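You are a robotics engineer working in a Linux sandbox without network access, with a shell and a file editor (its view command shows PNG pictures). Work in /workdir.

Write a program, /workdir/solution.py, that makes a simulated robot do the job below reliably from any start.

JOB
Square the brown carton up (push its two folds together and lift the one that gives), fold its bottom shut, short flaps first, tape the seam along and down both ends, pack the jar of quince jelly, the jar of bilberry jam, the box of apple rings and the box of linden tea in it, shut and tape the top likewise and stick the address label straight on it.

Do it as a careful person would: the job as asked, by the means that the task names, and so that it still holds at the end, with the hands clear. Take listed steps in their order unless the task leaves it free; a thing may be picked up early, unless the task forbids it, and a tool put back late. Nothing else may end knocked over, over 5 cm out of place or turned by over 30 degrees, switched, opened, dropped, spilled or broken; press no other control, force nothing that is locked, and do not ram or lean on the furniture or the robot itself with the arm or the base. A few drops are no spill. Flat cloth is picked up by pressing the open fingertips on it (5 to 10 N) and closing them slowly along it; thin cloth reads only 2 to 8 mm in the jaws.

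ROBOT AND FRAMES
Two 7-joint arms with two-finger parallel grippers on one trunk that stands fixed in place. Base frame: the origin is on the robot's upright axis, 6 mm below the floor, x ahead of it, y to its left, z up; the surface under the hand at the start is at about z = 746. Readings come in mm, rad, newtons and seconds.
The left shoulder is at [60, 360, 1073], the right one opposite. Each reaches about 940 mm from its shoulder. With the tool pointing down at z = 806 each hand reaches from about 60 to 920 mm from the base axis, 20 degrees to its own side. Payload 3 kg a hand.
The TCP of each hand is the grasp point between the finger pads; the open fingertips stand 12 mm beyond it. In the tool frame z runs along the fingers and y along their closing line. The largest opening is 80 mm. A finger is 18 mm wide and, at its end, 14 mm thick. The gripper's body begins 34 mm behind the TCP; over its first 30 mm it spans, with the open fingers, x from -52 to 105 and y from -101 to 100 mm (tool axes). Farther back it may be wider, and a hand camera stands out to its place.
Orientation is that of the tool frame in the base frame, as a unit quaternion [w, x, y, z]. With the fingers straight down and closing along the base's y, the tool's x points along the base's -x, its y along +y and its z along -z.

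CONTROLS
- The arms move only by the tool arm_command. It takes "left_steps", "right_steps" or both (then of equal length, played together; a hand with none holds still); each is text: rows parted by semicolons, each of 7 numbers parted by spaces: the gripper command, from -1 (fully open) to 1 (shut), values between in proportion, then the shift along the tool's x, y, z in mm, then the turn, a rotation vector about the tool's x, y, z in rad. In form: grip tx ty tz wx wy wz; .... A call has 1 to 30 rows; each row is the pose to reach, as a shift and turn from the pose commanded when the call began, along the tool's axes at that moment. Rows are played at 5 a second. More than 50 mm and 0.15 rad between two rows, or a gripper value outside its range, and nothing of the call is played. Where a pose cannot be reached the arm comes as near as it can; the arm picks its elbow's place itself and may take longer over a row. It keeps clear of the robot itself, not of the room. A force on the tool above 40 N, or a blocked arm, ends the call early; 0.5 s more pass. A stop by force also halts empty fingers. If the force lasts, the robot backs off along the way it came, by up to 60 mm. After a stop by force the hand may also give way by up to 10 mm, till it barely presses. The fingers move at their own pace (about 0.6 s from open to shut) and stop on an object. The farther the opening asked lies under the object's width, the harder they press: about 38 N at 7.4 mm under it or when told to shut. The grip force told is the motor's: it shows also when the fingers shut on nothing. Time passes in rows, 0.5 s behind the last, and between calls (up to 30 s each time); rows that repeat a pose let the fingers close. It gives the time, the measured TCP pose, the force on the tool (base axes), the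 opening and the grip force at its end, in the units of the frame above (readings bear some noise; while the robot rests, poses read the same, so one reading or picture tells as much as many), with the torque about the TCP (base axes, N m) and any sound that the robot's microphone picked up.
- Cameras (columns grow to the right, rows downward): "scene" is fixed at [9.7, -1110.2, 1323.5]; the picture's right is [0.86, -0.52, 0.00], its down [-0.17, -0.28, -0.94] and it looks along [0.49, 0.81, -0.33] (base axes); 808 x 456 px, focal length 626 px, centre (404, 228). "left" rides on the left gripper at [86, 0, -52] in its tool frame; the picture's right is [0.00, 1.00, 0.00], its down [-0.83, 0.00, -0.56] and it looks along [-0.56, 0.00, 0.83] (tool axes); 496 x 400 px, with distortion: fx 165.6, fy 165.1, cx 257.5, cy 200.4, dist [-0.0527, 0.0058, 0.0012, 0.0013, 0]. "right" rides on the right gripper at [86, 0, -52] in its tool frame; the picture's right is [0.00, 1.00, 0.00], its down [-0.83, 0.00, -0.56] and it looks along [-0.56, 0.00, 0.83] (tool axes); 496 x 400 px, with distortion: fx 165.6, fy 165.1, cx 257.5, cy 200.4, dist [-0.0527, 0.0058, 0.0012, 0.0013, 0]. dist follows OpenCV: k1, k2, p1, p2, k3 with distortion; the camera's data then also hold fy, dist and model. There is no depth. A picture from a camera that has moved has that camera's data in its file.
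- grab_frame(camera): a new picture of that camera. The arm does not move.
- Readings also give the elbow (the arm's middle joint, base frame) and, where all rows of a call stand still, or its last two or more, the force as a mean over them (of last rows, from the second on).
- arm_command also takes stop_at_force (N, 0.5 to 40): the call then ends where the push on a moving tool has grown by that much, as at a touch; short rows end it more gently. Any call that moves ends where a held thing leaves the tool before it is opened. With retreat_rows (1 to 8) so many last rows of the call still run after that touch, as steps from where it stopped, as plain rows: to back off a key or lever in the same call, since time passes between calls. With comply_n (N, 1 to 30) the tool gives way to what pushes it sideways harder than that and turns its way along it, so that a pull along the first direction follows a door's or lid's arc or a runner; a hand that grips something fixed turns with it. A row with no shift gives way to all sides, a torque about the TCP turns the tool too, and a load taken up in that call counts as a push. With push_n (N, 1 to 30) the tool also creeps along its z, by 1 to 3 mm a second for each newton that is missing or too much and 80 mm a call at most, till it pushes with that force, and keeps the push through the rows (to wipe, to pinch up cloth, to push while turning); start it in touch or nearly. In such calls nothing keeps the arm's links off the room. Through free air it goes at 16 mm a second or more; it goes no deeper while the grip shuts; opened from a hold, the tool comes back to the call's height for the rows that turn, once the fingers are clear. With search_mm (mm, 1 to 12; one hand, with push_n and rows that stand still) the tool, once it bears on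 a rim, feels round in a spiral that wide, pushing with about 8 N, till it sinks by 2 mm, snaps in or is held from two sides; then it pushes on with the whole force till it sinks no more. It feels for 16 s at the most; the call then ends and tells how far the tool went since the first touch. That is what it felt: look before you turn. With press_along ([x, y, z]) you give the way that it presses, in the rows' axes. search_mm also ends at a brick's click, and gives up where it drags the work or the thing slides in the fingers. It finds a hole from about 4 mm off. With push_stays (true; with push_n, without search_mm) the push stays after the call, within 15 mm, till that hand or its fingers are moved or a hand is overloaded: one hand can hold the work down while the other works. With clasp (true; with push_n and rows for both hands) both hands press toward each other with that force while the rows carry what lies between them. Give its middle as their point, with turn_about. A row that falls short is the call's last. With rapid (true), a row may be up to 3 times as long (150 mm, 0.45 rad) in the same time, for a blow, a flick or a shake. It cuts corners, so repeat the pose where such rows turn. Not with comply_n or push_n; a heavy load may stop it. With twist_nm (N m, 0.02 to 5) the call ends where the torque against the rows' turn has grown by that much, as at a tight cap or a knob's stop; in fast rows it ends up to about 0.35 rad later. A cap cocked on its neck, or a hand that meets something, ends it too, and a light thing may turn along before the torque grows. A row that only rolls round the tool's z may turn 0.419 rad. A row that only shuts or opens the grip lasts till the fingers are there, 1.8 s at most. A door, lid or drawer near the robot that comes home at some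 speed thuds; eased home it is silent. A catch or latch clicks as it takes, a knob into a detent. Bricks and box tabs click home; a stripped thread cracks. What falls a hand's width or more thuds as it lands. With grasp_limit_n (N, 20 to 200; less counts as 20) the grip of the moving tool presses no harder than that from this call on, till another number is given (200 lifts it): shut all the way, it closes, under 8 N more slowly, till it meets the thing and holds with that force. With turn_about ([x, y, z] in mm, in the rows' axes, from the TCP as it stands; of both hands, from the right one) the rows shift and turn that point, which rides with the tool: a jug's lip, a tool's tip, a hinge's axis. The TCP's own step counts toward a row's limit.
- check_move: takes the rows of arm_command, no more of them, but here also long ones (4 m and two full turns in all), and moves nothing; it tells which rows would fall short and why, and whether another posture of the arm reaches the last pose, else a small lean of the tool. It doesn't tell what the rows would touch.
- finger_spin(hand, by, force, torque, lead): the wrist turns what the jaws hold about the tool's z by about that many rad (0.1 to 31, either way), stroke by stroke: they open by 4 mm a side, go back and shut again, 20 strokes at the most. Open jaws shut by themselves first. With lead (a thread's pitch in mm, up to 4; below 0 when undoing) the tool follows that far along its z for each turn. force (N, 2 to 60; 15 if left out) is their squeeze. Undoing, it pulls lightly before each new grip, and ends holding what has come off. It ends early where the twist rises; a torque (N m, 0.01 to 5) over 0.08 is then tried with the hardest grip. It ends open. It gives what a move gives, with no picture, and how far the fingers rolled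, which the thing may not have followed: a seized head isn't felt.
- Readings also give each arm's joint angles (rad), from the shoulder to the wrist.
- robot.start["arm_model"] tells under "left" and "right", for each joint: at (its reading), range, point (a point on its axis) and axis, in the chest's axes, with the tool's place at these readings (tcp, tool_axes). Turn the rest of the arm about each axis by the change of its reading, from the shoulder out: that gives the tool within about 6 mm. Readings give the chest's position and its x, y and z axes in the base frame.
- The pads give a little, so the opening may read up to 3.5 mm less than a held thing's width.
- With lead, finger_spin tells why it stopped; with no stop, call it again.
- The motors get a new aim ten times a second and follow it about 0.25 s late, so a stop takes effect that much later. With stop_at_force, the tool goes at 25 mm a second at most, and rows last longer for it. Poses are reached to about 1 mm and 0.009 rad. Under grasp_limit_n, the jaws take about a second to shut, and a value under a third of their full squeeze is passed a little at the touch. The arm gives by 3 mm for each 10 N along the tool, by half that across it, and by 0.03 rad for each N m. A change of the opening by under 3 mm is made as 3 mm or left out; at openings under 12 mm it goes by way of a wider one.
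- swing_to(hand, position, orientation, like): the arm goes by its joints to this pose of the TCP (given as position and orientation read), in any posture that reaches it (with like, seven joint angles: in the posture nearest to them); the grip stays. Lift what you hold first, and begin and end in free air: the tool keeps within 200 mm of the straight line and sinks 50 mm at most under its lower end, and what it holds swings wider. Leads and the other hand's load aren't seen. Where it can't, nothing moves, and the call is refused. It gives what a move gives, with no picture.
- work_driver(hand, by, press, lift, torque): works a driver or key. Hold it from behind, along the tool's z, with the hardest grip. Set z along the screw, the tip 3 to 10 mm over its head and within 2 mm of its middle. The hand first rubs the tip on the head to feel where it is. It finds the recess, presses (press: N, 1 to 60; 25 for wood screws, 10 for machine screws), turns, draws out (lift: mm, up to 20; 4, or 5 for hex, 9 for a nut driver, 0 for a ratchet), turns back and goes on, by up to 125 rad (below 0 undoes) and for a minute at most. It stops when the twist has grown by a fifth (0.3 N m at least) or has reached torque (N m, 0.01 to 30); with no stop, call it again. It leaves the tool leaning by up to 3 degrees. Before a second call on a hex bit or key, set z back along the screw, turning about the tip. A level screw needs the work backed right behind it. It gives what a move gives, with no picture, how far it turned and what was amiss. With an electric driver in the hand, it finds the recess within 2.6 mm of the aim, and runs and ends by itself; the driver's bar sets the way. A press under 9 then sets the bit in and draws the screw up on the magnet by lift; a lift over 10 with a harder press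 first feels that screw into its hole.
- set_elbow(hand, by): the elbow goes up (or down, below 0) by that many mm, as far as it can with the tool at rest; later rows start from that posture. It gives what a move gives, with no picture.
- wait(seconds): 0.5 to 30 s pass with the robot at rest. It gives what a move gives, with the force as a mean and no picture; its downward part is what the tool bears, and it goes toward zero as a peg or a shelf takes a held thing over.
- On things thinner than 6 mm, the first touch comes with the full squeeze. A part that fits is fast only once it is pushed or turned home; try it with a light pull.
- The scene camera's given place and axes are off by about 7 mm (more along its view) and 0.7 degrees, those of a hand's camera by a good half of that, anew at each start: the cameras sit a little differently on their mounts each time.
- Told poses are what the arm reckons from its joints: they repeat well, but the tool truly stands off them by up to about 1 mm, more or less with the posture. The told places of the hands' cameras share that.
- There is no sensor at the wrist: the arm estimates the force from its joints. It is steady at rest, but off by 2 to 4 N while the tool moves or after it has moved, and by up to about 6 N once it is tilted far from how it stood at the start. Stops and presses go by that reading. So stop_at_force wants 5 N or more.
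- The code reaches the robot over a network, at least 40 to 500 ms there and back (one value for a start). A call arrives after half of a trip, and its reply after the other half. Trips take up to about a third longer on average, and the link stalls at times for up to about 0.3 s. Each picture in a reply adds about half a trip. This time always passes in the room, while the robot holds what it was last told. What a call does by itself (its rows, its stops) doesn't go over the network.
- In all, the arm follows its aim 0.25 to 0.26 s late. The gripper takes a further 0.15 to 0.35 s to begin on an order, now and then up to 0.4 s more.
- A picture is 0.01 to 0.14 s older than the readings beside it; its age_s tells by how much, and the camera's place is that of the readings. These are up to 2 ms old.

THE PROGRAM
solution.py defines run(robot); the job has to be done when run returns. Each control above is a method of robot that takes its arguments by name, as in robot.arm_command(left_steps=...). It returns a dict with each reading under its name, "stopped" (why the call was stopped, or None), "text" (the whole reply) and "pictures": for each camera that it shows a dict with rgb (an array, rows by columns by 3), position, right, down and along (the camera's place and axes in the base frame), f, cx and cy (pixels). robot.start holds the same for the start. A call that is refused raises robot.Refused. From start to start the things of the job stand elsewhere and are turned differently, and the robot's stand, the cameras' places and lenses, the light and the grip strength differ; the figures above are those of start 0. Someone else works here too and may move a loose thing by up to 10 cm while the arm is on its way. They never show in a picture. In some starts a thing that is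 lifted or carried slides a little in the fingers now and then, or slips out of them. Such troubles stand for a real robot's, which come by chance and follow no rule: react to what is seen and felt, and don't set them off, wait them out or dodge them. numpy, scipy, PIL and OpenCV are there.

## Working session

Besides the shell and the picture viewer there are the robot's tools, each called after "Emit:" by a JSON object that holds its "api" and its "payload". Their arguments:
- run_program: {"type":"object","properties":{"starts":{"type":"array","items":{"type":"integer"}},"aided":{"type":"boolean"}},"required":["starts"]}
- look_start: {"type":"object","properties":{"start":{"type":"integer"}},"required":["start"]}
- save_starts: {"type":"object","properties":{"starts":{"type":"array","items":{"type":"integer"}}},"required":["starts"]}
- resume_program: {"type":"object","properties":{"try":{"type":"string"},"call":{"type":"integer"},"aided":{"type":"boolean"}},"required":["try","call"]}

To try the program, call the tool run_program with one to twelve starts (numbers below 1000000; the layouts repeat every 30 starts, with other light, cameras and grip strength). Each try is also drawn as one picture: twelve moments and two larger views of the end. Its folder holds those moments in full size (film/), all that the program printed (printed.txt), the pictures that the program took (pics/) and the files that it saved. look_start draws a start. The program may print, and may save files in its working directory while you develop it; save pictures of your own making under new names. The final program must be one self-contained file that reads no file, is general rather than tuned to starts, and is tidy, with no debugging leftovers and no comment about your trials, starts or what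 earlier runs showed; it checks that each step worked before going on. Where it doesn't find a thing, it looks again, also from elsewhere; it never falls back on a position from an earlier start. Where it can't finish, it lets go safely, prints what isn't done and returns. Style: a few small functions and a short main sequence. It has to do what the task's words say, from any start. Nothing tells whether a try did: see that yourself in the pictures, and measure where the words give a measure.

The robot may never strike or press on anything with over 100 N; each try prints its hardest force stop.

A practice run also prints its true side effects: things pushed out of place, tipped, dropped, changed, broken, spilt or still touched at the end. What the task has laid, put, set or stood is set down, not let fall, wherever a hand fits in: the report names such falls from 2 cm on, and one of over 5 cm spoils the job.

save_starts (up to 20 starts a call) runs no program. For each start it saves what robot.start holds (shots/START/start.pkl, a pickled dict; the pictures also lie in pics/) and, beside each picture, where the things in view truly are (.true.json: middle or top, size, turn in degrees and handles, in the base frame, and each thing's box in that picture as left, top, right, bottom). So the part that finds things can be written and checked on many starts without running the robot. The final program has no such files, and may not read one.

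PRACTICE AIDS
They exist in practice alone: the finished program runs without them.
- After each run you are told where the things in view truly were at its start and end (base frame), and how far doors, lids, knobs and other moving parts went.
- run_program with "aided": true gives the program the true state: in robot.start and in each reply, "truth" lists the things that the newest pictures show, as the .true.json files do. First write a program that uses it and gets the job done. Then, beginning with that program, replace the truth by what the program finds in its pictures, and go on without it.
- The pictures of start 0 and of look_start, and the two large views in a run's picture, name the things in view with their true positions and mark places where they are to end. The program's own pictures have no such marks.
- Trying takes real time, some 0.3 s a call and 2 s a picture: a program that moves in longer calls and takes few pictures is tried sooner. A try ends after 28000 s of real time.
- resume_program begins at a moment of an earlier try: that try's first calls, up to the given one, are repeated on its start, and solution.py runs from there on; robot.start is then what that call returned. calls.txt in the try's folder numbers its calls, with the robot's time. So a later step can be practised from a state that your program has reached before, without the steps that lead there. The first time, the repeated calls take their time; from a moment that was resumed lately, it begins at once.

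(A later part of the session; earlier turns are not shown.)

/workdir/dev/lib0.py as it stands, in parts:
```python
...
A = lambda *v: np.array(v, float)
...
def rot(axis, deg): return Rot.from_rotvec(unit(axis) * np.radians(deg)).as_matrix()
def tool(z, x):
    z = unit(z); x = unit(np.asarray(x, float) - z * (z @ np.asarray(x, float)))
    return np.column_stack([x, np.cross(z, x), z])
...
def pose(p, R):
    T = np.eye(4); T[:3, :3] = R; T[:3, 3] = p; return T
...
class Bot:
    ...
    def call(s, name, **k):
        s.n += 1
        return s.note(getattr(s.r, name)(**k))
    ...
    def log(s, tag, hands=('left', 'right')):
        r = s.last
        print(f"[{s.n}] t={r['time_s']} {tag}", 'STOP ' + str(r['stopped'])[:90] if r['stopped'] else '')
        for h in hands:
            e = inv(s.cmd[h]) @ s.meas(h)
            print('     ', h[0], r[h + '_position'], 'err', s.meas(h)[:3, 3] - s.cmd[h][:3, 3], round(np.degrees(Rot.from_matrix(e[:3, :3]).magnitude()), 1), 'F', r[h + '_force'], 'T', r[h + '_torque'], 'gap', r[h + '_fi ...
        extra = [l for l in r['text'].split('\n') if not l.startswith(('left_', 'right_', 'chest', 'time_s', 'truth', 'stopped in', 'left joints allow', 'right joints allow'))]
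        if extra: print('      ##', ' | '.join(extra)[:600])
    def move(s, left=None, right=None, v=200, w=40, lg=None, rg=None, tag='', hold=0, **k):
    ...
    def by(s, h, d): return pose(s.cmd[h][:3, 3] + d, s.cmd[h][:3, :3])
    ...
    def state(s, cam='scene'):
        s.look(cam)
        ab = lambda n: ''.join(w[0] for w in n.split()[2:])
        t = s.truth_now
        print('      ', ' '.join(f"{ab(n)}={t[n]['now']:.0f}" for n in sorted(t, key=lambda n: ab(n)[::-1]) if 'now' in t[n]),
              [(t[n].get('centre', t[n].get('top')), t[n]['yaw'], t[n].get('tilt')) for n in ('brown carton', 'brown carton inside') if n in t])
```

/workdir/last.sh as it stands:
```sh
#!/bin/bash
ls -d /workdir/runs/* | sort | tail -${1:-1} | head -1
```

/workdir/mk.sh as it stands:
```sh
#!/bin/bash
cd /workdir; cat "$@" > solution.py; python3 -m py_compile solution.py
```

Emit:
{"api": "run_program", "payload": {"starts": [5], "aided": true}}

```text
start 5: the program ran to its end; ended at 39 s after 24 calls; force stops 1, the hardest at 40 N; side effects: parcel right is still touched; parcel left is still touched; picture: runs/005_start5/film.png
truly, at the start (base frame, mm): jar of quince jelly middle [427.0, 408.0, 764.0], turned 179.0 degrees; brown carton inside top [511.0, 136.0, 822.0], turned -88.0 degrees; jar of bilberry jam middle [736.0, -221.0, 764.0], turned 68.0 degrees; box of apple rings middle [432.0, -239.0, 753.0], turned -98.0 degrees; box of linden tea middle [600.0, 367.0, 751.0], turned 173.0 degrees; address label middle [751.0, 377.0, 808.0], turned -59.0 degrees; brown carton back bottom flap middle [469.0, -35.0, 745.0], turned to 0.0 degrees (shut 90.0, open 0.0); brown carton right bottom flap middle [475.0, -70.0, 738.0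], turned to -0.0 degrees (shut 90.0, open 0.0); brown carton back wall middle [563.0, -31.0, 745.0], turned to 178.0 degrees (shut 90.0, open 0.0); brown carton right wall middle [565.0, -67.0, 738.0], turned to 2.0 degrees (shut 90.0, open 0.0); brown carton left bottom flap middle [464.0, 170.0, 742.0], turned to 0.0 degrees (shut 90.0, open 0.0); brown carton left wall middle [554.0, 173.0, 742.0], turned to 2.0 degrees (shut 90.0, open 0.0); brown carton front bottom flap middle [462.0, 134.0, 735.0], turned to 0.0 degrees (shut 90.0, open 0.0); brown carton left top flap middle [644.0, 177.0, 742.0], turned to 0.0 degrees (shut 90.0, open 0.0); brown carton back top flap middle [657.0, -27.0, 745.0], turned to 0.0 degrees (shut 90.0, open 0.0); label feeder middle [773.0, 390.0, 771.0], turned -59.0 degrees
truly, at the end (base frame, mm): brown carton middle [555.0, 138.0, 735.0], turned -88.0 degrees; jar of quince jelly middle [427.0, 408.0, 764.0], turned 179.0 degrees; jar of bilberry jam middle [736.0, -221.0, 764.0], turned 68.0 degrees; box of apple rings middle [432.0, -239.0, 753.0], turned -98.0 degrees; box of linden tea middle [600.0, 367.0, 751.0], turned 173.0 degrees; brown carton left wall middle [552.0, 242.0, 820.0], turned to 77.6 degrees (shut 90.0, open 0.0); brown carton right wall middle [560.0, -2.0, 820.0], turned to 77.6 degrees (shut 90.0, open 0.0); brown carton left bottom flap middle [462.0, 239.0, 820.0], turned to 0.0 degrees (shut 90.0, open 0.0); brown carton left top flap middle [642.0, 245.0, 820.0], turned to 0.0 degrees (shut 90.0, open 0.0); brown carton right top flap middle [650.0, 1.0, 819.0], turned to -0.0 degrees (shut 90.0, open 0.0); brown carton right bottom flap middle [470.0, -4.0, 819.0], turned to -0.0 degrees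 (shut 90.0, open 0.0); brown carton back wall middle [557.0, 102.0, 905.0], turned to 102.4 degrees (shut 90.0, open 0.0); brown carton back top flap middle [650.0, 105.0, 905.0], turned to 0.1 degrees (shut 90.0, open 0.0); brown carton back bottom flap middle [463.0, 99.0, 905.0], turned to 0.1 degrees (shut 90.0, open 0.0); brown carton front bottom flap middle [462.0, 135.0, 735.0], turned to 0.4 degrees (shut 90.0, open 0.0); brown carton front top flap middle [649.0, 141.0, 736.0], turned to 1.2 degrees (shut 90.0, open 0.0)
truly, parts that move: brown carton back bottom flap turns from 90 (shut) to 0 (open) degrees: 0 at the start, 0 to 0.1 on the way, 0.1 at the end; brown carton right bottom flap turns from 90 (shut) to 0 (open) degrees: -0 at the start, -0.1 to -0 on the way, -0 at the end; brown carton back wall turns from 90 (shut) to 0 (open) degrees: 178 at the start, 77.7 to 178 on the way, 102.4 at the end; brown carton right wall turns from 90 (shut) to 0 (open) degrees: 2 at the start, 2 to 102.3 on the way, 77.6 at the end; brown carton left bottom flap turns from 90 (shut) to 0 (open) degrees: 0 at the start, 0 to 0 on the way, 0 at the end; brown carton left wall turns from 90 (shut) to 0 (open) degrees: 2 at the start, 2 to 102.3 on the way, 77.6 at the end; brown carton front bottom flap turns from 90 (shut) to 0 (open) degrees: 0 at the start, 0 to 0.5 on the way, 0.4 at the end; brown carton left top flap turns from 90 (shut) to 0 (open) degrees: 0 at the start, 0 to 0 on the way, 0 at the end
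```

```bash
cd /workdir; D=$(./last.sh); cat $D/log.txt | grep -v look | sed 's/ q \[.*//' | cut -c1-200; ./show.py -1 3 340 left:0 right:0,1 scene:2,4,6,8
```

```text
[1] t=4.1  STOP stopped in row 15 (right hand): the force on the tool passed its limit at 40 N (the readin
      l [549.8, 282.6, 746.5] err [-0.6  1.1 -0.5] 0.3 F [-0.1, 1.3, -1.5] T [-0.09, 0.08, -0.05] gap 49.9 0.0
      r [566.2, -173.1, 747.4] err [-0.1  0.5 -0.5] 0.2 F [0.4, 2.5, 1.8] T [-0.2, 0.21, 0.07] gap 49.9 0.1
      ## stops so far: 1, the hardest at 40 N
[4] t=6.2  
      l [551.7, 266.2, 747.1] err [ 0.7 -0.3  0.1] 0.3 F [0.5, 2.1, 0.0] T [-0.11, 0.3, -0.03] gap 49.9 0.0
      ## stops so far: 1, the hardest at 40 N
[5] t=9.2  STOP stopped in row 11 (right hand): the force on the tool changed by as much as was asked; the
      r [565.8, -159.5, 748.2] err [  0.5 -15.9   0.3] 0.3 F [2.0, 0.5, 0.1] T [-0.15, 0.15, 0.07] gap 49.9 0.1
      ## stops so far: 1, the hardest at 40 N
       bbf=0 fbf=0 lbf=0 rbf=-0 ftf=0 ltf=0 rtf=-0 bw=178 lw=2 rw=2 [([556.0, 141.0, 735.0], -88.0, 0), ([511.0, 139.0, 822.0], -88.0, None)]
y0 -285.93421310702246
[7] t=11.6  
      l [551.2, 271.3, 747.6] err [0.2 4.8 0.6] 0.6 F [0.3, 5.7, -0.3] T [0.04, 0.08, -0.17] gap 49.9 0.1
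      r [565.5, -157.2, 748.0] err [-0.2 -1.7  0.1] 0.4 F [1.3, -4.9, -0.1] T [-0.09, 0.02, 0.09] gap 49.9 0.2
      ## stops so far: 1, the hardest at 40 N
       bbf=0 fbf=0 lbf=0 rbf=-0 ftf=0 ltf=0 rtf=-0 bw=178 lw=2 rw=2 [([556.0, 143.0, 735.0], -88.0, 0), ([511.0, 141.0, 822.0], -88.0, None)]
[9] t=14.4 arc 6 
      l [550.5, 272.5, 747.2] err [-0.5  5.6 -0.1] 0.9 F [-0.4, 6.9, 0.0] T [0.18, -0.06, -0.13] gap 49.9 0.1
      r [565.5, -156.5, 757.8] err [-0.2 -1.9 -0.8] 0.4 F [1.4, -3.4, -1.8] T [-0.21, 0.09, -0.02] gap 49.9 0.1
      ## stops so far: 1, the hardest at 40 N
       bbf=0 fbf=0 lbf=0 rbf=-0 ftf=0 ltf=0 rtf=-0 bw=178 lw=2 rw=2 [([555.0, 144.0, 738.0], -88.0, 1), ([511.0, 144.0, 825.0], -88.0, None)]
[11] t=17.3 arc 12 
      l [551.1, 273.7, 747.3] err [ 0.2  6.4 -0.3] 0.4 F [-1.0, 9.2, -1.2] T [0.02, 0.03, -0.21] gap 49.9 0.0
      r [565.2, -154.9, 774.4] err [-0.4 -3.  -0.6] 0.1 F [1.4, -7.0, -1.7] T [-0.11, 0.06, 0.16] gap 49.9 0.3
      ## stops so far: 1, the hardest at 40 N
       bbf=0 fbf=0 lbf=0 rbf=-0 ftf=0 ltf=0 rtf=-0 bw=178 lw=2 rw=2 [([556.0, 145.0, 743.0], -88.0, 4), ([511.0, 148.0, 829.0], -88.0, None)]
[13] t=20.1 arc 20 
      l [551.1, 276.5, 747.4] err [ 0.2  8.7 -0.6] 0.7 F [-0.3, 13.7, -1.5] T [-0.06, 0.09, -0.21] gap 49.9 0.1
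      r [566.0, -150.2, 796.5] err [ 0.6 -4.7  0.1] 0.2 F [1.6, -11.1, 1.2] T [-0.19, 0.14, 0.29] gap 49.9 0.0
      ## stops so far: 1, the hardest at 40 N
       bbf=0 fbf=0 lbf=0 rbf=-0 ftf=0 ltf=0 rtf=-0 bw=178 lw=2 rw=2 [([556.0, 147.0, 750.0], -88.0, 7), ([511.0, 156.0, 836.0], -88.0, None)]
[15] t=23.0 arc 45 
      l [551.5, 273.5, 749.6] err [0.6 4.2 0.7] 0.5 F [-0.3, 3.7, -0.2] T [-0.16, 0.06, -0.26] gap 49.9 0.1
      r [563.5, -107.3, 854.1] err [-0.5 -0.4 -0.1] 0.2 F [0.7, 0.0, 1.7] T [-0.23, -0.06, 0.16] gap 49.9 0.0
      ## stops so far: 1, the hardest at 40 N
       bbf=0 fbf=0 lbf=0 rbf=-0 btf=0 ftf=0 ltf=0 rtf=-0 bw=133 lw=47 rw=47 [([556.0, 141.0, 738.0], -88.0, 1)]
[17] t=25.8 arc 70 
      l [551.1, 273.8, 749.7] err [0.3 3.3 0.1] 0.5 F [-0.8, 0.6, -0.5] T [0.04, 0.07, -0.06] gap 49.9 0.0
      r [562.2, -46.9, 890.1] err [ 0.3 -0.6  0. ] 0.3 F [-0.8, -1.0, 0.0] T [0.16, -0.12, 0.14] gap 49.9 0.1
      ## stops so far: 1, the hardest at 40 N
       bbf=0 fbf=0 lbf=0 rbf=-0 btf=0 ftf=0 ltf=0 rtf=-0 bw=107 lw=73 rw=73 [([556.0, 140.0, 739.0], -88.0, 2)]
[19] t=28.7 arc 90 
      l [550.7, 274.8, 750.3] err [-0.1  3.5  0.4] 0.6 F [1.0, 3.1, -0.8] T [-0.31, 0.24, -0.17] gap 49.9 0.0
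      r [559.8, 9.9, 897.8] err [-0.1 -0.5 -0.1] 0.2 F [0.0, -1.5, 0.1] T [0.06, -0.18, -0.02] gap 49.9 0.1
      ## stops so far: 1, the hardest at 40 N
       bbf=0 fbf=0 lbf=0 rbf=-0 btf=0 ftf=1 ltf=0 rtf=-0 bw=78 lw=102 rw=102 [([556.0, 114.0, 736.0], -88.0, 1)]
[21] t=31.5  
      r [560.7, -29.5, 898.1] err [-0.6  0.1  0.2] 0.4 F [0.7, 0.9, 0.3] T [-0.04, 0.32, 0.01] gap 49.9 0.0
      ## stops so far: 1, the hardest at 40 N
       bbf=0 fbf=0 lbf=0 rbf=-0 btf=0 ftf=1 ltf=0 rtf=-0 bw=102 lw=78 rw=78 [([555.0, 138.0, 735.0], -88.0, 0)]
       bbf=0 fbf=0 lbf=0 rbf=-0 btf=0 ftf=1 ltf=0 rtf=-0 bw=102 lw=78 rw=78 [([555.0, 138.0, 735.0], -88.0, 0)]
```

View /workdir/tmp/m.png

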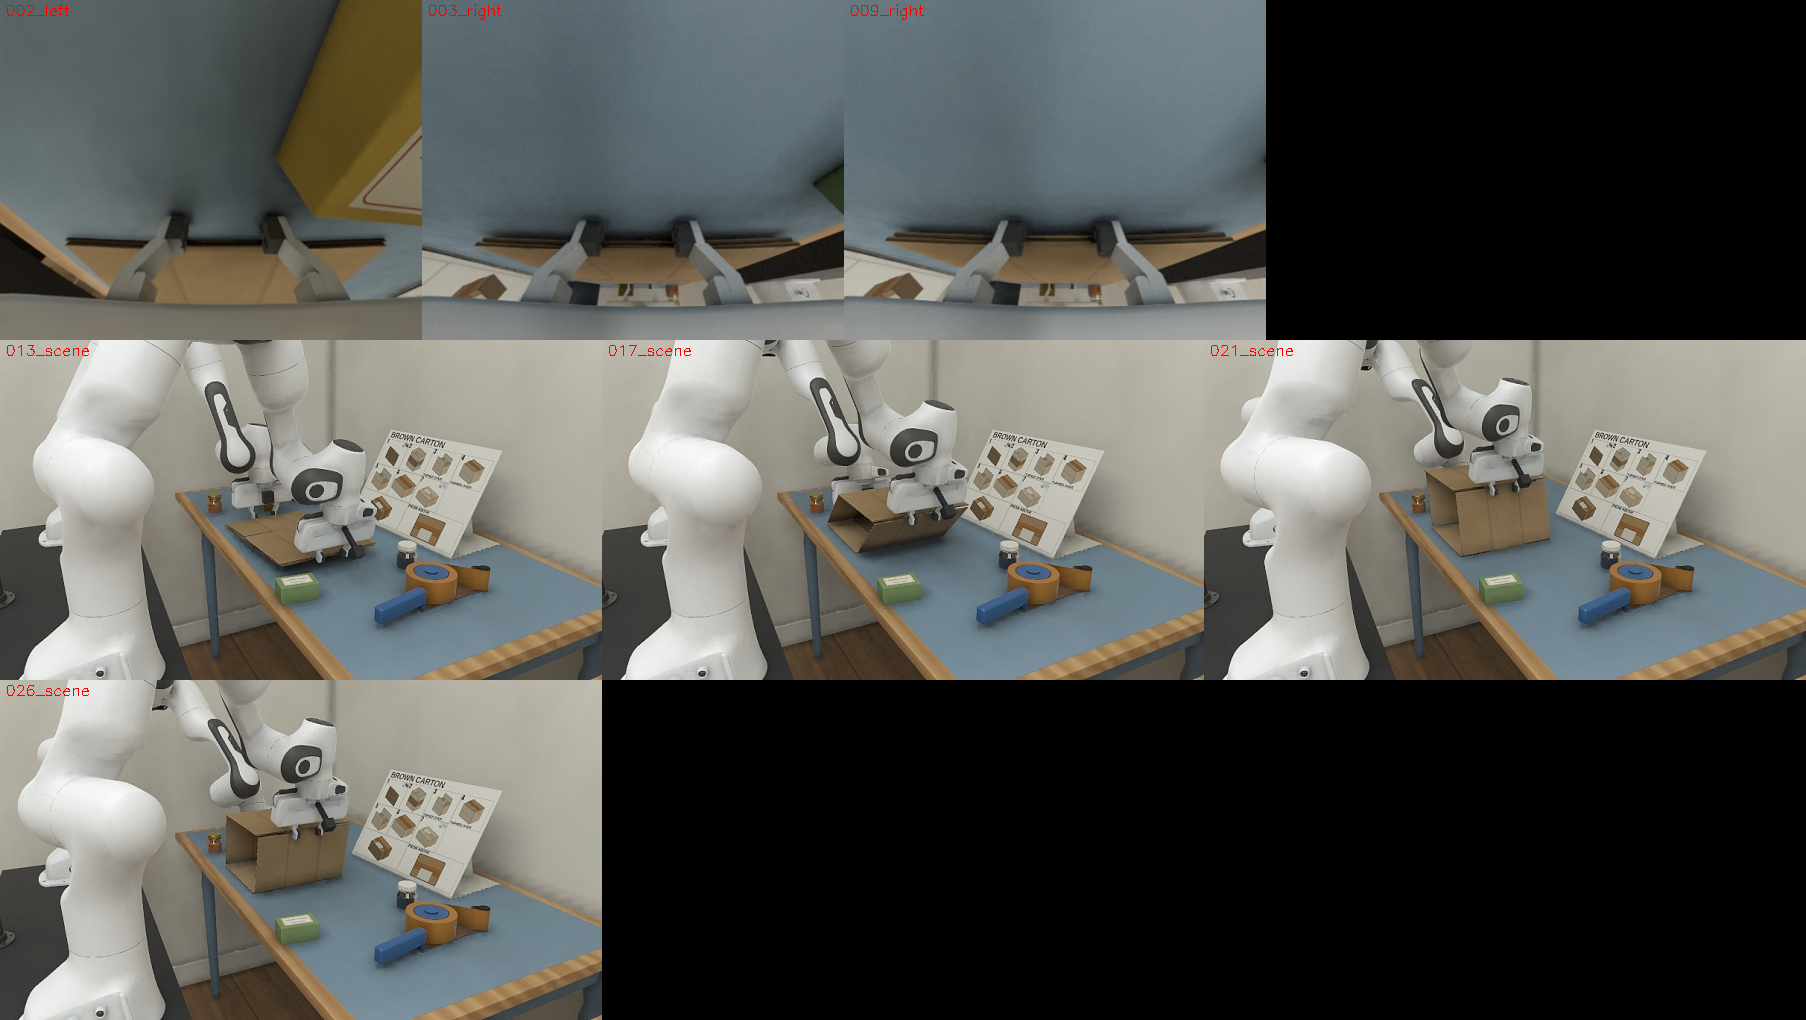

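```bash
cd /workdir && sed -i "s/'truth', 'stopped in',/'truth', 'stopped in', 'stops so far',/" dev/lib0.py && cat > dev/e3.py <<'E'
def run(robot):
    b = Bot(robot)
    zt = 733
    R = rot(Z, 2); u, v = R[:, 0], R[:, 1]
    c = A(511, 136, zt) + 44.5 * u
    RL = lambda t: R @ rot(X, -t) @ tool(-Z, Y)
    RR = R @ rot(X, 12) @ tool(-Z, -Y)
    tip = A(-9, 0, 12)
    def at(Rr, y, z, x=0): return pose(c + u * x + v * y + Z * z - Rr @ tip, Rr)
    b.move(right=b.by('right', -v * 80), v=40); b.state()
    b.call('wait', seconds=10); b.state()
    b.move(left=at(RL(50), 122, 40), right=at(RR, -200, 150))
    b.state()
    def arc(t, r=150): return at(RR, -122 - r * np.cos(np.radians(t)), r * np.sin(np.radians(t)))
    b.move(right=[arc(t) for t in range(60, 106, 5)], left=b.cmd['left'], v=50, hold=2); b.state()
    b.move(right=[arc(t) for t in range(100, 55, -10)], v=80, hold=2); b.state()
    b.move(right=[arc(t) for t in range(60, 116, 5)], left=b.cmd['left'], v=50, hold=2); b.state()
    b.move(right=[arc(t) for t in range(110, 55, -10)], v=80, hold=2); b.state()
    b.move(right=[arc(t) for t in range(60, 116, 5)], left=b.cmd['left'], v=50, hold=2); b.call('wait', seconds=10); b.state()
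    b.move(right=[arc(t) for t in range(110, 55, -10)], v=80, hold=2); b.state()
    b.call('wait', seconds=20); b.state()
E
./mk.sh dev/lib0.py dev/e3.py
```

```text
(no output)
```

Emit:
{"api": "resume_program", "payload": {"try": "005_start5", "call": 21, "aided": true}}

```text
start 5: the program ran to its end; ended at 112 s after 21 calls; force stops 1, the hardest at 40 N; side effects: none; picture: runs/006_start5/film.png
truly, at the start (base frame, mm): jar of quince jelly middle [427.0, 408.0, 764.0], turned 179.0 degrees; brown carton inside top [511.0, 136.0, 822.0], turned -88.0 degrees; jar of bilberry jam middle [736.0, -221.0, 764.0], turned 68.0 degrees; box of apple rings middle [432.0, -239.0, 753.0], turned -98.0 degrees; box of linden tea middle [600.0, 367.0, 751.0], turned 173.0 degrees; address label middle [751.0, 377.0, 808.0], turned -59.0 degrees; brown carton back bottom flap middle [469.0, -35.0, 745.0], turned to 0.0 degrees (shut 90.0, open 0.0); brown carton right bottom flap middle [475.0, -70.0, 738.0], turned to -0.0 degrees (shut 90.0, open 0.0); brown carton back wall middle [563.0, -31.0, 745.0], turned to 178.0 degrees (shut 90.0, open 0.0); brown carton right wall middle [565.0, -67.0, 738.0], turned to 2.0 degrees (shut 90.0, open 0.0); brown carton left bottom flap middle [464.0, 170.0, 742.0], turned to 0.0 degrees (shut 90.0, open 0.0); brown carton left wall middle [554.0, 173.0, 742.0], turned to 2.0 degrees (shut 90.0, open 0.0); brown carton front bottom flap middle [462.0, 134.0, 735.0], turned to 0.0 degrees (shut 90.0, open 0.0); brown carton left top flap middle [644.0, 177.0, 742.0], turned to 0.0 degrees (shut 90.0, open 0.0); brown carton back top flap middle [657.0, -27.0, 745.0], turned to 0.0 degrees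 (shut 90.0, open 0.0); label feeder middle [773.0, 390.0, 771.0], turned -59.0 degrees
truly, at the end (base frame, mm): brown carton middle [555.0, 139.0, 735.0], turned -88.0 degrees; jar of quince jelly middle [427.0, 408.0, 764.0], turned 179.0 degrees; brown carton inside top [511.0, 138.0, 822.0], turned -88.0 degrees; jar of bilberry jam middle [736.0, -221.0, 764.0], turned 68.0 degrees; box of apple rings middle [432.0, -239.0, 753.0], turned -98.0 degrees; box of linden tea middle [600.0, 367.0, 751.0], turned 173.0 degrees; address label middle [751.0, 377.0, 808.0], turned -59.0 degrees; brown carton back wall middle [560.0, 0.0, 835.0], turned to 145.4 degrees (shut 90.0, open 0.0); brown carton left wall middle [554.0, 191.0, 787.0], turned to 34.6 degrees (shut 90.0, open 0.0); brown carton right wall middle [561.0, -52.0, 784.0], turned to 34.6 degrees (shut 90.0, open 0.0); brown carton back top flap middle [653.0, 3.0, 835.0], turned to 0.1 degrees (shut 90.0, open 0.0); brown carton left bottom flap middle [464.0, 188.0, 787.0], turned to 0.0 degrees (shut 90.0, open 0.0); brown carton left top flap middle [644.0, 193.0, 787.0], turned to 0.0 degrees (shut 90.0, open 0.0); brown carton back bottom flap middle [466.0, -3.0, 835.0], turned to 0.1 degrees (shut 90.0, open 0.0); brown carton right top flap middle [651.0, -49.0, 784.0], turned to -0.0 degrees (shut 90.0, open 0.0); brown carton right bottom flap middle [471.0, -54.0, 784.0], turned to -0.0 degrees (shut 90.0, open 0.0)
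truly, parts that move: brown carton back bottom flap turns from 90 (shut) to 0 (open) degrees: 0 at the start, 0 to 0.1 on the way, 0.1 at the end; brown carton right bottom flap turns from 90 (shut) to 0 (open) degrees: -0 at the start, -0.1 to -0 on the way, -0 at the end; brown carton back wall turns from 90 (shut) to 0 (open) degrees: 178 at the start, 77.7 to 178 on the way, 145.4 at the end; brown carton right wall turns from 90 (shut) to 0 (open) degrees: 2 at the start, 2 to 102.3 on the way, 34.6 at the end; brown carton left bottom flap turns from 90 (shut) to 0 (open) degrees: 0 at the start, 0 to 0 on the way, 0 at the end; brown carton left wall turns from 90 (shut) to 0 (open) degrees: 2 at the start, 2 to 102.3 on the way, 34.6 at the end; brown carton front bottom flap turns from 90 (shut) to 0 (open) degrees: 0 at the start, 0 to 0.5 on the way, 0.5 at the end; brown carton left top flap turns from 90 (shut) to 0 (open) degrees: 0 at the start, 0 to 0 on the way, 0 at the end
```

```bash
cd /workdir; cat > lg.sh <<'E'
#!/bin/bash
D=$(/workdir/last.sh ${1:-1}); echo $D; cat $D/log.txt | grep -v '\] look' | sed 's/ q \[.*//; s/ T \[[^]]*\]//' | cut -c1-220
E
chmod +x lg.sh; ./lg.sh; ./show.py -1 3 340 scene:0,3,5
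```

```text
/workdir/runs/006_start5
[1] t=34.5  
      r [564.4, -109.5, 897.7] err [ 0.8 -0.  -0.4] 0.0 F [1.8, 3.0, 0.9] gap 49.9 0.1
       bbf=0 lbf=0 rbf=-0 btf=0 ltf=0 rtf=-0 bw=145 lw=35 rw=35 [([555.0, 139.0, 735.0], -88.0, 0), ([511.0, 138.0, 822.0], -88.0, None)]
       bbf=0 lbf=0 rbf=-0 btf=0 ltf=0 rtf=-0 bw=145 lw=35 rw=35 [([555.0, 139.0, 735.0], -88.0, 0), ([511.0, 138.0, 822.0], -88.0, None)]
[5] t=48.1  
      l [550.6, 273.8, 774.1] err [-0.1 -0.6  0.3] 0.4 F [1.4, 1.1, 1.5] gap 49.9 0.0
      r [563.5, -74.0, 892.5] err [ 0.7 -0.4 -0.4] 0.4 F [1.7, 1.0, -0.3] gap 49.9 0.1
       bbf=0 lbf=0 rbf=-0 btf=0 ltf=0 rtf=-0 bw=145 lw=35 rw=35 [([555.0, 139.0, 735.0], -88.0, 0), ([511.0, 138.0, 822.0], -88.0, None)]
[7] t=54.2  
      l [550.7, 274.7, 774.0] err [0.  0.3 0.2] 0.3 F [1.0, 0.0, 0.7] gap 49.9 0.1
      r [559.3, 42.9, 887.2] err [ 0.5 -0.2 -0.6] 0.4 F [-0.4, 1.3, -1.3] gap 49.9 0.1
       bbf=0 lbf=0 rbf=-0 btf=0 ltf=0 rtf=-0 bw=145 lw=35 rw=35 [([555.0, 139.0, 735.0], -88.0, 0), ([511.0, 138.0, 822.0], -88.0, None)]
[9] t=57.9  
      r [563.1, -70.9, 872.3] err [ 0.4 -0.3 -0.5] 0.4 F [0.5, 0.5, -1.0] gap 49.9 0.0
       bbf=0 lbf=0 rbf=-0 btf=0 ltf=0 rtf=-0 bw=145 lw=35 rw=35 [([555.0, 139.0, 735.0], -88.0, 0), ([511.0, 138.0, 822.0], -88.0, None)]
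[11] t=64.3  
      l [550.7, 274.8, 774.0] err [0.  0.4 0.2] 0.3 F [0.9, 0.7, 0.6] gap 49.9 0.0
      r [558.4, 67.4, 878.1] err [ 0.5 -0.3 -0.7] 0.4 F [1.5, 0.8, -1.9] gap 49.9 0.0
       bbf=0 fbf=0 lbf=0 btf=0 ftf=1 ltf=0 bw=145 lw=35 rw=35 [([555.0, 139.0, 735.0], -88.0, 0), ([511.0, 138.0, 822.0], -88.0, None)]
[13] t=68.3  
      r [563.3, -71.0, 873.1] err [ 0.6 -0.4  0.3] 0.4 F [-0.7, 2.7, -0.4] gap 49.9 0.0
       bbf=0 lbf=0 rbf=-0 btf=0 ltf=0 rtf=-0 bw=145 lw=35 rw=35 [([555.0, 139.0, 735.0], -88.0, 0), ([511.0, 138.0, 822.0], -88.0, None)]
[15] t=74.8  
      l [550.7, 274.9, 774.0] err [0.  0.5 0.2] 0.3 F [0.8, -0.4, 0.0] gap 49.9 0.0
      r [558.4, 67.6, 877.5] err [ 0.5 -0.1 -1.3] 0.4 F [1.9, 1.1, 0.3] gap 49.9 0.1
       bbf=0 fbf=0 lbf=0 btf=0 ftf=1 ltf=0 bw=145 lw=35 rw=35 [([555.0, 139.0, 735.0], -88.0, 0), ([511.0, 138.0, 822.0], -88.0, None)]
[18] t=89.7  
      r [563.5, -71.1, 872.9] err [ 0.8 -0.5  0.1] 0.4 F [2.4, 0.7, 0.8] gap 49.9 0.1
       bbf=0 lbf=0 rbf=-0 btf=0 ltf=0 rtf=-0 bw=145 lw=35 rw=35 [([555.0, 139.0, 735.0], -88.0, 0), ([511.0, 138.0, 822.0], -88.0, None)]
       bbf=0 lbf=0 rbf=-0 btf=0 ltf=0 rtf=-0 bw=145 lw=35 rw=35 [([555.0, 139.0, 735.0], -88.0, 0), ([511.0, 138.0, 822.0], -88.0, None)]
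```

View /workdir/tmp/m.png

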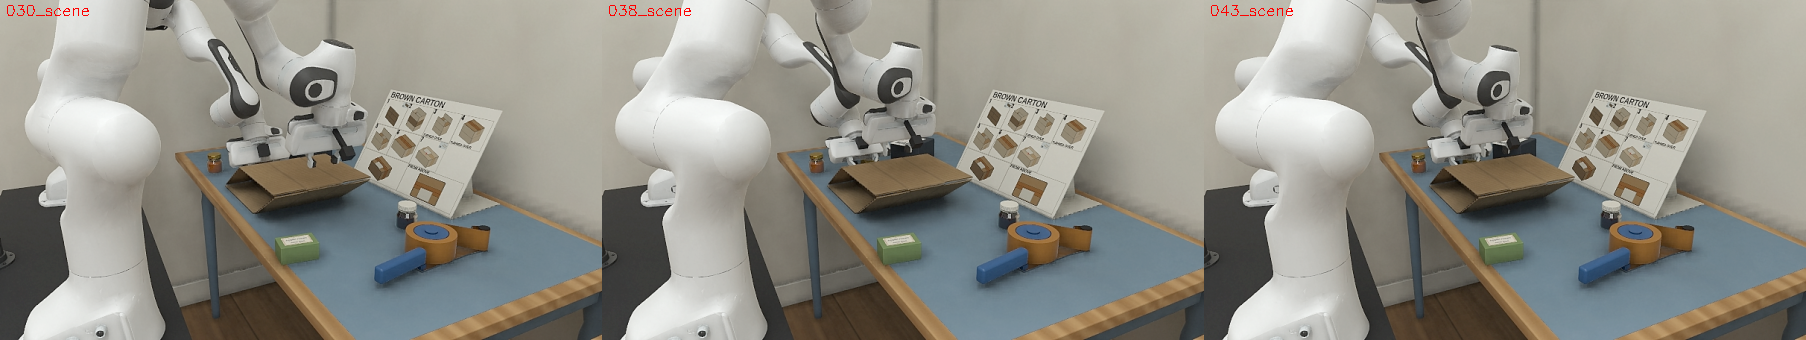

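```bash
cd /workdir && cat > dev/e3.py <<'E'
def run(robot):
    b = Bot(robot)
    zt = 733
    R = rot(Z, 2); u, v = R[:, 0], R[:, 1]
    c = A(556, 114, zt)
    RR = R @ rot(X, 12) @ tool(-Z, -Y)
    tip = A(-9, 0, 12)
    def at(Rr, y, z, x=0): return pose(c + u * x + v * y + Z * z - Rr @ tip, Rr)
    def arc(t, r=152): return at(RR, -124 - r * np.cos(np.radians(t)), 4 + r * np.sin(np.radians(t)))
    L = b.cmd['left']
    lf = lambda t: pose(L[:3, 3] + v * (t - 102) * 3.5 + Z * (t - 102) * 4, L[:3, :3])
    ts = (106, 110, 115, 120)
    b.move(right=[arc(t, 152 - (t - 102) / 3) for t in ts], left=[lf(t) for t in ts], v=60, hold=2); b.state()
    b.move(left=b.by('left', A(0, 50, 150)))
    b.move(right=[arc(t, 152 - (t - 102) / 3) for t in (125, 130, 135, 140)], v=60, hold=2); b.state()
    b.move(right=[arc(t, 140) for t in range(135, 70, -10)], v=60, hold=2); b.state()
    b.move(right=[arc(t, 140) for t in range(65, 40, -10)], v=60, hold=2); b.state()
E
./mk.sh dev/lib0.py dev/e3.py
```

```text
(no output)
```

Emit:
{"api": "resume_program", "payload": {"try": "005_start5", "call": 19, "aided": true}}

```text
start 5: the program ran to its end; ended at 47 s after 9 calls; force stops 1, the hardest at 40 N; side effects: none; picture: runs/007_start5/film.png
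truly, at the start (base frame, mm): jar of quince jelly middle [427.0, 408.0, 764.0], turned 179.0 degrees; brown carton inside top [511.0, 136.0, 822.0], turned -88.0 degrees; jar of bilberry jam middle [736.0, -221.0, 764.0], turned 68.0 degrees; box of apple rings middle [432.0, -239.0, 753.0], turned -98.0 degrees; box of linden tea middle [600.0, 367.0, 751.0], turned 173.0 degrees; address label middle [751.0, 377.0, 808.0], turned -59.0 degrees; brown carton back bottom flap middle [469.0, -35.0, 745.0], turned to 0.0 degrees (shut 90.0, open 0.0); brown carton right bottom flap middle [475.0, -70.0, 738.0], turned to -0.0 degrees (shut 90.0, open 0.0); brown carton back wall middle [563.0, -31.0, 745.0], turned to 178.0 degrees (shut 90.0, open 0.0); brown carton right wall middle [565.0, -67.0, 738.0], turned to 2.0 degrees (shut 90.0, open 0.0); brown carton left bottom flap middle [464.0, 170.0, 742.0], turned to 0.0 degrees (shut 90.0, open 0.0); brown carton left wall middle [554.0, 173.0, 742.0], turned to 2.0 degrees (shut 90.0, open 0.0); brown carton front bottom flap middle [462.0, 134.0, 735.0], turned to 0.0 degrees (shut 90.0, open 0.0); brown carton left top flap middle [644.0, 177.0, 742.0], turned to 0.0 degrees (shut 90.0, open 0.0); brown carton back top flap middle [657.0, -27.0, 745.0], turned to 0.0 degrees (shut 90.0, open 0.0); label feeder middle [773.0, 390.0, 771.0], turned -59.0 degrees
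truly, at the end (base frame, mm): brown carton middle [547.0, 318.0, 735.0], turned -87.0 degrees; jar of quince jelly middle [423.0, 457.0, 764.0], turned 176.0 degrees; brown carton inside top [503.0, 316.0, 822.0], turned -87.0 degrees; jar of bilberry jam middle [736.0, -221.0, 764.0], turned 68.0 degrees; box of apple rings middle [432.0, -239.0, 753.0], turned -98.0 degrees; box of linden tea middle [593.0, 480.0, 751.0], turned -180.0 degrees; address label middle [751.0, 377.0, 808.0], turned -59.0 degrees; brown carton left wall middle [545.0, 371.0, 789.0], turned to 36.3 degrees (shut 90.0, open 0.0); brown carton left top flap middle [635.0, 375.0, 789.0], turned to 0.0 degrees (shut 90.0, open 0.0); brown carton left bottom flap middle [455.0, 366.0, 788.0], turned to 1.6 degrees (shut 90.0, open 0.0); brown carton back wall middle [554.0, 182.0, 839.0], turned to 143.7 degrees (shut 90.0, open 0.0); brown carton right wall middle [556.0, 129.0, 786.0], turned to 36.3 degrees (shut 90.0, open 0.0); brown carton back top flap middle [647.0, 186.0, 839.0], turned to 0.3 degrees (shut 90.0, open 0.0); brown carton front top flap middle [641.0, 323.0, 735.0], turned to 0.6 degrees (shut 90.0, open 0.0); brown carton back bottom flap middle [460.0, 177.0, 839.0], turned to 0.1 degrees (shut 90.0, open 0.0); brown carton front bottom flap middle [454.0, 314.0, 735.0], turned to 0.2 degrees (shut 90.0, open 0.0)
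truly, parts that move: brown carton back bottom flap turns from 90 (shut) to 0 (open) degrees: 0 at the start, 0 to 0.1 on the way, 0.1 at the end; brown carton right bottom flap turns from 90 (shut) to 0 (open) degrees: -0 at the start, -0.1 to -0 on the way, -0 at the end; brown carton back wall turns from 90 (shut) to 0 (open) degrees: 178 at the start, 77.8 to 178 on the way, 143.7 at the end; brown carton right wall turns from 90 (shut) to 0 (open) degrees: 2 at the start, 2 to 102.2 on the way, 36.3 at the end; brown carton left bottom flap turns from 90 (shut) to 0 (open) degrees: 0 at the start, 0 to 2.5 on the way, 1.6 at the end; brown carton left wall turns from 90 (shut) to 0 (open) degrees: 2 at the start, 2 to 102.3 on the way, 36.3 at the end; brown carton front bottom flap turns from 90 (shut) to 0 (open) degrees: 0 at the start, 0 to 0.9 on the way, 0.2 at the end; brown carton left top flap turns from 90 (shut) to 0 (open) degrees: 0 at the start, 0 to 0 on the way, 0 at the end
```

```bash
cd /workdir; ./lg.sh; CROP=200,100,650,400 ./show.py -1 4 300 scene::
```

```text
/workdir/runs/007_start5
[1] t=32.0  
      l [548.8, 337.1, 822.8] err [ 0.1 -0.8  0.4] 0.4 F [0.7, 1.5, 2.0] gap 49.9 0.0
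      r [558.5, 51.8, 873.3] err [ 0.3  0.1 -0. ] 0.4 F [1.0, 0.0, 0.0] gap 49.9 0.1
       bbf=0 lbf=0 rbf=-0 btf=0 ftf=1 ltf=0 rtf=-0 bw=103 lw=77 rw=77 [([508.0, 216.0, 822.0], -88.0, None)]
[3] t=34.2  
      l [549.7, 385.6, 973.4] err [ 1.  -2.3  1. ] 0.4 F [0.8, 1.6, -0.3] gap 49.9 0.1
[4] t=37.1  
      r [557.0, 85.4, 836.7] err [ 0.  -0.1  0.3] 0.5 F [1.1, -0.4, -0.4] gap 49.9 0.1
       bbf=0 lbf=2 rbf=-0 btf=0 ltf=0 rtf=-0 bw=129 lw=51 rw=51 [([547.0, 318.0, 735.0], -87.0, 0), ([503.0, 316.0, 822.0], -87.0, None)]
[6] t=43.0  
      r [562.3, -56.7, 882.5] err [0.3 0.7 0.4] 0.4 F [0.0, 3.6, -0.5] gap 49.9 0.1
       bbf=0 lbf=2 rbf=-0 btf=0 ltf=0 rtf=-0 bw=144 lw=36 rw=36 [([547.0, 318.0, 735.0], -87.0, 0), ([503.0, 316.0, 822.0], -87.0, None)]
[8] t=46.6  
      r [564.8, -119.7, 846.0] err [0.6 0.5 0.1] 0.4 F [0.8, 3.8, -0.8] gap 49.9 0.0
       bbf=0 fbf=0 lbf=2 btf=0 ftf=1 ltf=0 bw=144 lw=36 rw=36 [([547.0, 318.0, 735.0], -87.0, 0), ([503.0, 316.0, 822.0], -87.0, None)]
```

View /workdir/tmp/m.png

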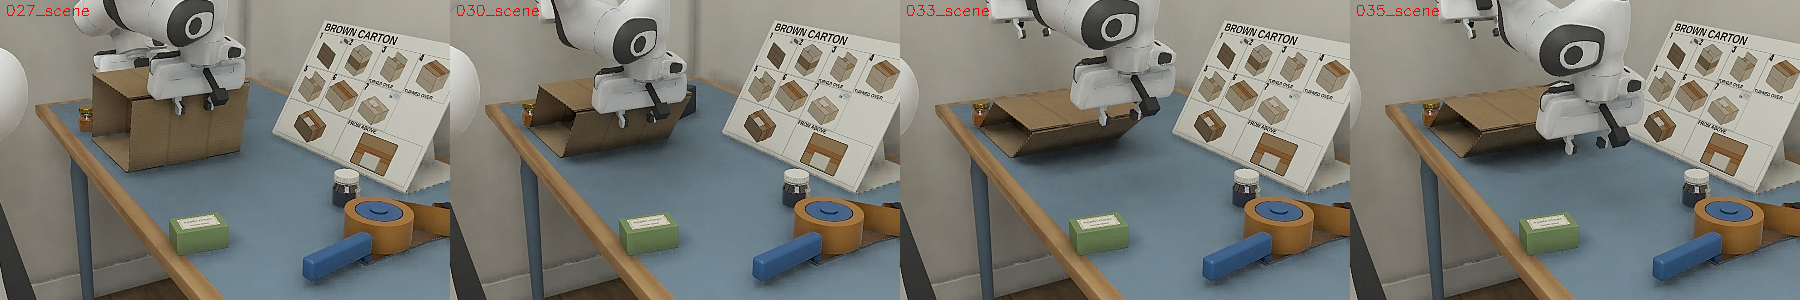

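```bash
cd /workdir && cat > dev/e3.py <<'E'
def run(robot):
    b = Bot(robot)
    zt = 733
    R = rot(Z, 2); u, v = R[:, 0], R[:, 1]
    c = A(556, 139, zt)
    sd = lambda t: np.sin(np.radians(t)); cd = lambda t: np.cos(np.radians(t))
    RR = lambda t: R @ rot(X, t) @ tool(-Z, -Y)
    RL = lambda t: R @ rot(X, -t) @ tool(-Z, Y)
    def at(Rr, y, z, tip=A(-9, 0, 12)): return pose(c + v * y + Z * z - Rr @ tip, Rr)
    def nook(t, dz): return at(RR(0), -120 - 170 * cd(t) - 4 * sd(t) - 46 * max(0, np.tan(np.radians(t - 90))), 8 + 170 * sd(t) + dz, A(-10, 0, -34))
    def wall(t, r, tilt): return at(RR(tilt), -120 - r * cd(t) - 4 * sd(t), 4 + r * sd(t) - 4 * cd(t))
    b.move(right=[nook(55, 25), nook(65, 15), nook(75, 8), nook(85, 2), nook(90, -3)], left=[at(RL(a), 121, z) for a, z in ((20, 9), (28, 14), (36, 25), (43, 35), (45, 38))], v=60, hold=2); b.state()
    b.move(left=b.by('left', A(0, 150, 150)))
    b.move(right=[nook(t, -3) for t in (95, 100, 105, 110)], v=60, hold=2); b.state()
    b.move(right=[wall(t, 118, (110 - t) / 4) for t in (115, 120, 125, 130, 135, 140)], v=60, hold=2); b.state()
    b.move(right=[wall(t, 118, (110 - t) / 4) for t in range(135, 70, -10)], v=60, hold=2); b.state()
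    b.move(right=[wall(t, 118, (110 - t) / 4) for t in range(65, 30, -10)], v=60, hold=2); b.state()
    b.move(right=b.by('right', A(0, -50, 0)), v=60); b.state()
E
./mk.sh dev/lib0.py dev/e3.py
```

```text
(no output)
```

Emit:
{"api": "resume_program", "payload": {"try": "005_start5", "call": 15, "aided": true}}

```text
start 5: the program ran to its end; ended at 45 s after 13 calls; force stops 2, the hardest at 41 N; side effects: none; picture: runs/008_start5/film.png
truly, at the start (base frame, mm): jar of quince jelly middle [427.0, 408.0, 764.0], turned 179.0 degrees; brown carton inside top [511.0, 136.0, 822.0], turned -88.0 degrees; jar of bilberry jam middle [736.0, -221.0, 764.0], turned 68.0 degrees; box of apple rings middle [432.0, -239.0, 753.0], turned -98.0 degrees; box of linden tea middle [600.0, 367.0, 751.0], turned 173.0 degrees; address label middle [751.0, 377.0, 808.0], turned -59.0 degrees; brown carton back bottom flap middle [469.0, -35.0, 745.0], turned to 0.0 degrees (shut 90.0, open 0.0); brown carton right bottom flap middle [475.0, -70.0, 738.0], turned to -0.0 degrees (shut 90.0, open 0.0); brown carton back wall middle [563.0, -31.0, 745.0], turned to 178.0 degrees (shut 90.0, open 0.0); brown carton right wall middle [565.0, -67.0, 738.0], turned to 2.0 degrees (shut 90.0, open 0.0); brown carton left bottom flap middle [464.0, 170.0, 742.0], turned to 0.0 degrees (shut 90.0, open 0.0); brown carton left wall middle [554.0, 173.0, 742.0], turned to 2.0 degrees (shut 90.0, open 0.0); brown carton front bottom flap middle [462.0, 134.0, 735.0], turned to 0.0 degrees (shut 90.0, open 0.0); brown carton left top flap middle [644.0, 177.0, 742.0], turned to 0.0 degrees (shut 90.0, open 0.0); brown carton back top flap middle [657.0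, -27.0, 745.0], turned to 0.0 degrees (shut 90.0, open 0.0); label feeder middle [773.0, 390.0, 771.0], turned -59.0 degrees
truly, at the end (base frame, mm): jar of quince jelly middle [427.0, 408.0, 764.0], turned 179.0 degrees; brown carton inside top [514.0, 229.0, 842.0], turned -88.0 degrees; jar of bilberry jam middle [736.0, -221.0, 764.0], turned 68.0 degrees; box of apple rings middle [432.0, -239.0, 753.0], turned -98.0 degrees; box of linden tea middle [600.0, 367.0, 751.0], turned 173.0 degrees; address label middle [751.0, 377.0, 808.0], turned -59.0 degrees; brown carton left wall middle [557.0, 280.0, 793.0], turned to 17.6 degrees (shut 90.0, open 0.0); brown carton right wall middle [566.0, 43.0, 746.0], turned to 17.6 degrees (shut 90.0, open 0.0); brown carton left bottom flap middle [467.0, 276.0, 793.0], turned to 0.0 degrees (shut 90.0, open 0.0); brown carton left top flap middle [647.0, 283.0, 793.0], turned to 0.1 degrees (shut 90.0, open 0.0); brown carton right bottom flap middle [476.0, 40.0, 746.0], turned to 0.5 degrees (shut 90.0, open 0.0); brown carton right top flap middle [656.0, 47.0, 746.0], turned to 0.1 degrees (shut 90.0, open 0.0); brown carton back wall middle [565.0, 77.0, 782.0], turned to 162.4 degrees (shut 90.0, open 0.0); brown carton back bottom flap middle [471.0, 73.0, 782.0], turned to 0.0 degrees (shut 90.0, open 0.0); brown carton back top flap middle [658.0, 80.0, 782.0], turned to 0.0 degrees (shut 90.0, open 0.0); blue tape gun middle [664.0, -372.0, 762.0], turned 12.0 degrees
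truly, parts that move: brown carton back bottom flap turns from 90 (shut) to 0 (open) degrees: 0 at the start, 0 to 0 on the way, 0 at the end; brown carton right bottom flap turns from 90 (shut) to 0 (open) degrees: -0 at the start, -0.1 to 0.5 on the way, 0.5 at the end; brown carton back wall turns from 90 (shut) to 0 (open) degrees: 178 at the start, 94.4 to 178 on the way, 162.4 at the end; brown carton right wall turns from 90 (shut) to 0 (open) degrees: 2 at the start, 2 to 85.6 on the way, 17.6 at the end; brown carton left bottom flap turns from 90 (shut) to 0 (open) degrees: 0 at the start, 0 to 0 on the way, 0 at the end; brown carton left wall turns from 90 (shut) to 0 (open) degrees: 2 at the start, 2 to 85.6 on the way, 17.6 at the end; brown carton front bottom flap turns from 90 (shut) to 0 (open) degrees: 0 at the start, 0 to 0.4 on the way, 0.4 at the end; brown carton left top flap turns from 90 (shut) to 0 (open) degrees: 0 at the start, 0 to 0.1 on the way, 0.1 at the end
```

```bash
cd /workdir; ./lg.sh; CROP=200,100,650,400 ./show.py -1 3 300 scene::
```

```text
/workdir/runs/008_start5
[1] t=26.0  STOP stopped in row 11 (right hand): the force on the tool passed its limit at 41 N (the readin
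      l [551.4, 275.8, 764.8] err [ 0.1  1.  -8.3] 6.1 F [2.8, 5.0, -0.4] gap 49.9 0.1
      r [562.9, -21.3, 897.3] err [  2.2 -26.4  23.3] 1.8 F [0.9, 2.3, 1.9] gap 49.9 0.0
       bbf=0 lbf=0 rbf=-0 btf=0 ltf=0 rtf=-0 bw=94 lw=86 rw=86 [([558.0, 139.0, 748.0], -87.0, 6), ([513.0, 128.0, 834.0], -87.0, None)]
[3] t=28.6  
      l [550.8, 423.5, 916.1] err [-0.6 -2.3  1.3] 0.3 F [0.8, 0.0, 1.6] gap 49.9 0.0
[4] t=31.4  
      r [560.4, 44.4, 863.1] err [ 1.2 -2.3 -0.6] 0.3 F [0.3, 2.5, -0.6] gap 49.9 0.0
       bbf=0 fbf=0 lbf=0 rbf=0 btf=0 ltf=0 rtf=0 bw=162 lw=18 rw=18 [([514.0, 229.0, 842.0], -88.0, None)]
[6] t=34.4  
      r [558.5, 96.2, 827.3] err [ 1.1 -3.3 -1.7] 0.5 F [1.2, 1.7, 0.3] gap 49.9 0.0
       bbf=0 fbf=0 lbf=0 rbf=0 btf=0 ftf=0 rtf=0 bw=162 lw=18 rw=18 [([514.0, 229.0, 842.0], -88.0, None)]
[8] t=38.8  
      r [562.1, -29.3, 859.5] err [ 0.3 -3.3 -0.9] 0.5 F [2.5, 3.3, -0.4] gap 49.9 0.1
       bbf=0 fbf=0 lbf=0 rbf=0 btf=0 ltf=0 rtf=0 bw=162 lw=18 rw=18 [([514.0, 229.0, 842.0], -88.0, None)]
[10] t=42.3  
      r [564.3, -95.1, 808.9] err [ 0.2 -2.9 -1. ] 0.7 F [0.6, 2.4, -1.3] gap 49.9 0.1
       bbf=0 fbf=0 lbf=0 rbf=0 btf=0 ltf=0 rtf=0 bw=162 lw=18 rw=18 [([514.0, 229.0, 842.0], -88.0, None)]
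[12] t=44.6  
      r [564.1, -144.6, 809.0] err [ 0.  -2.4 -0.9] 0.7 F [0.1, 3.4, -2.1] gap 49.9 0.0
       bbf=0 lbf=0 rbf=0 btf=0 ltf=0 rtf=0 bw=162 lw=18 rw=18 [([514.0, 229.0, 842.0], -88.0, None)]
```

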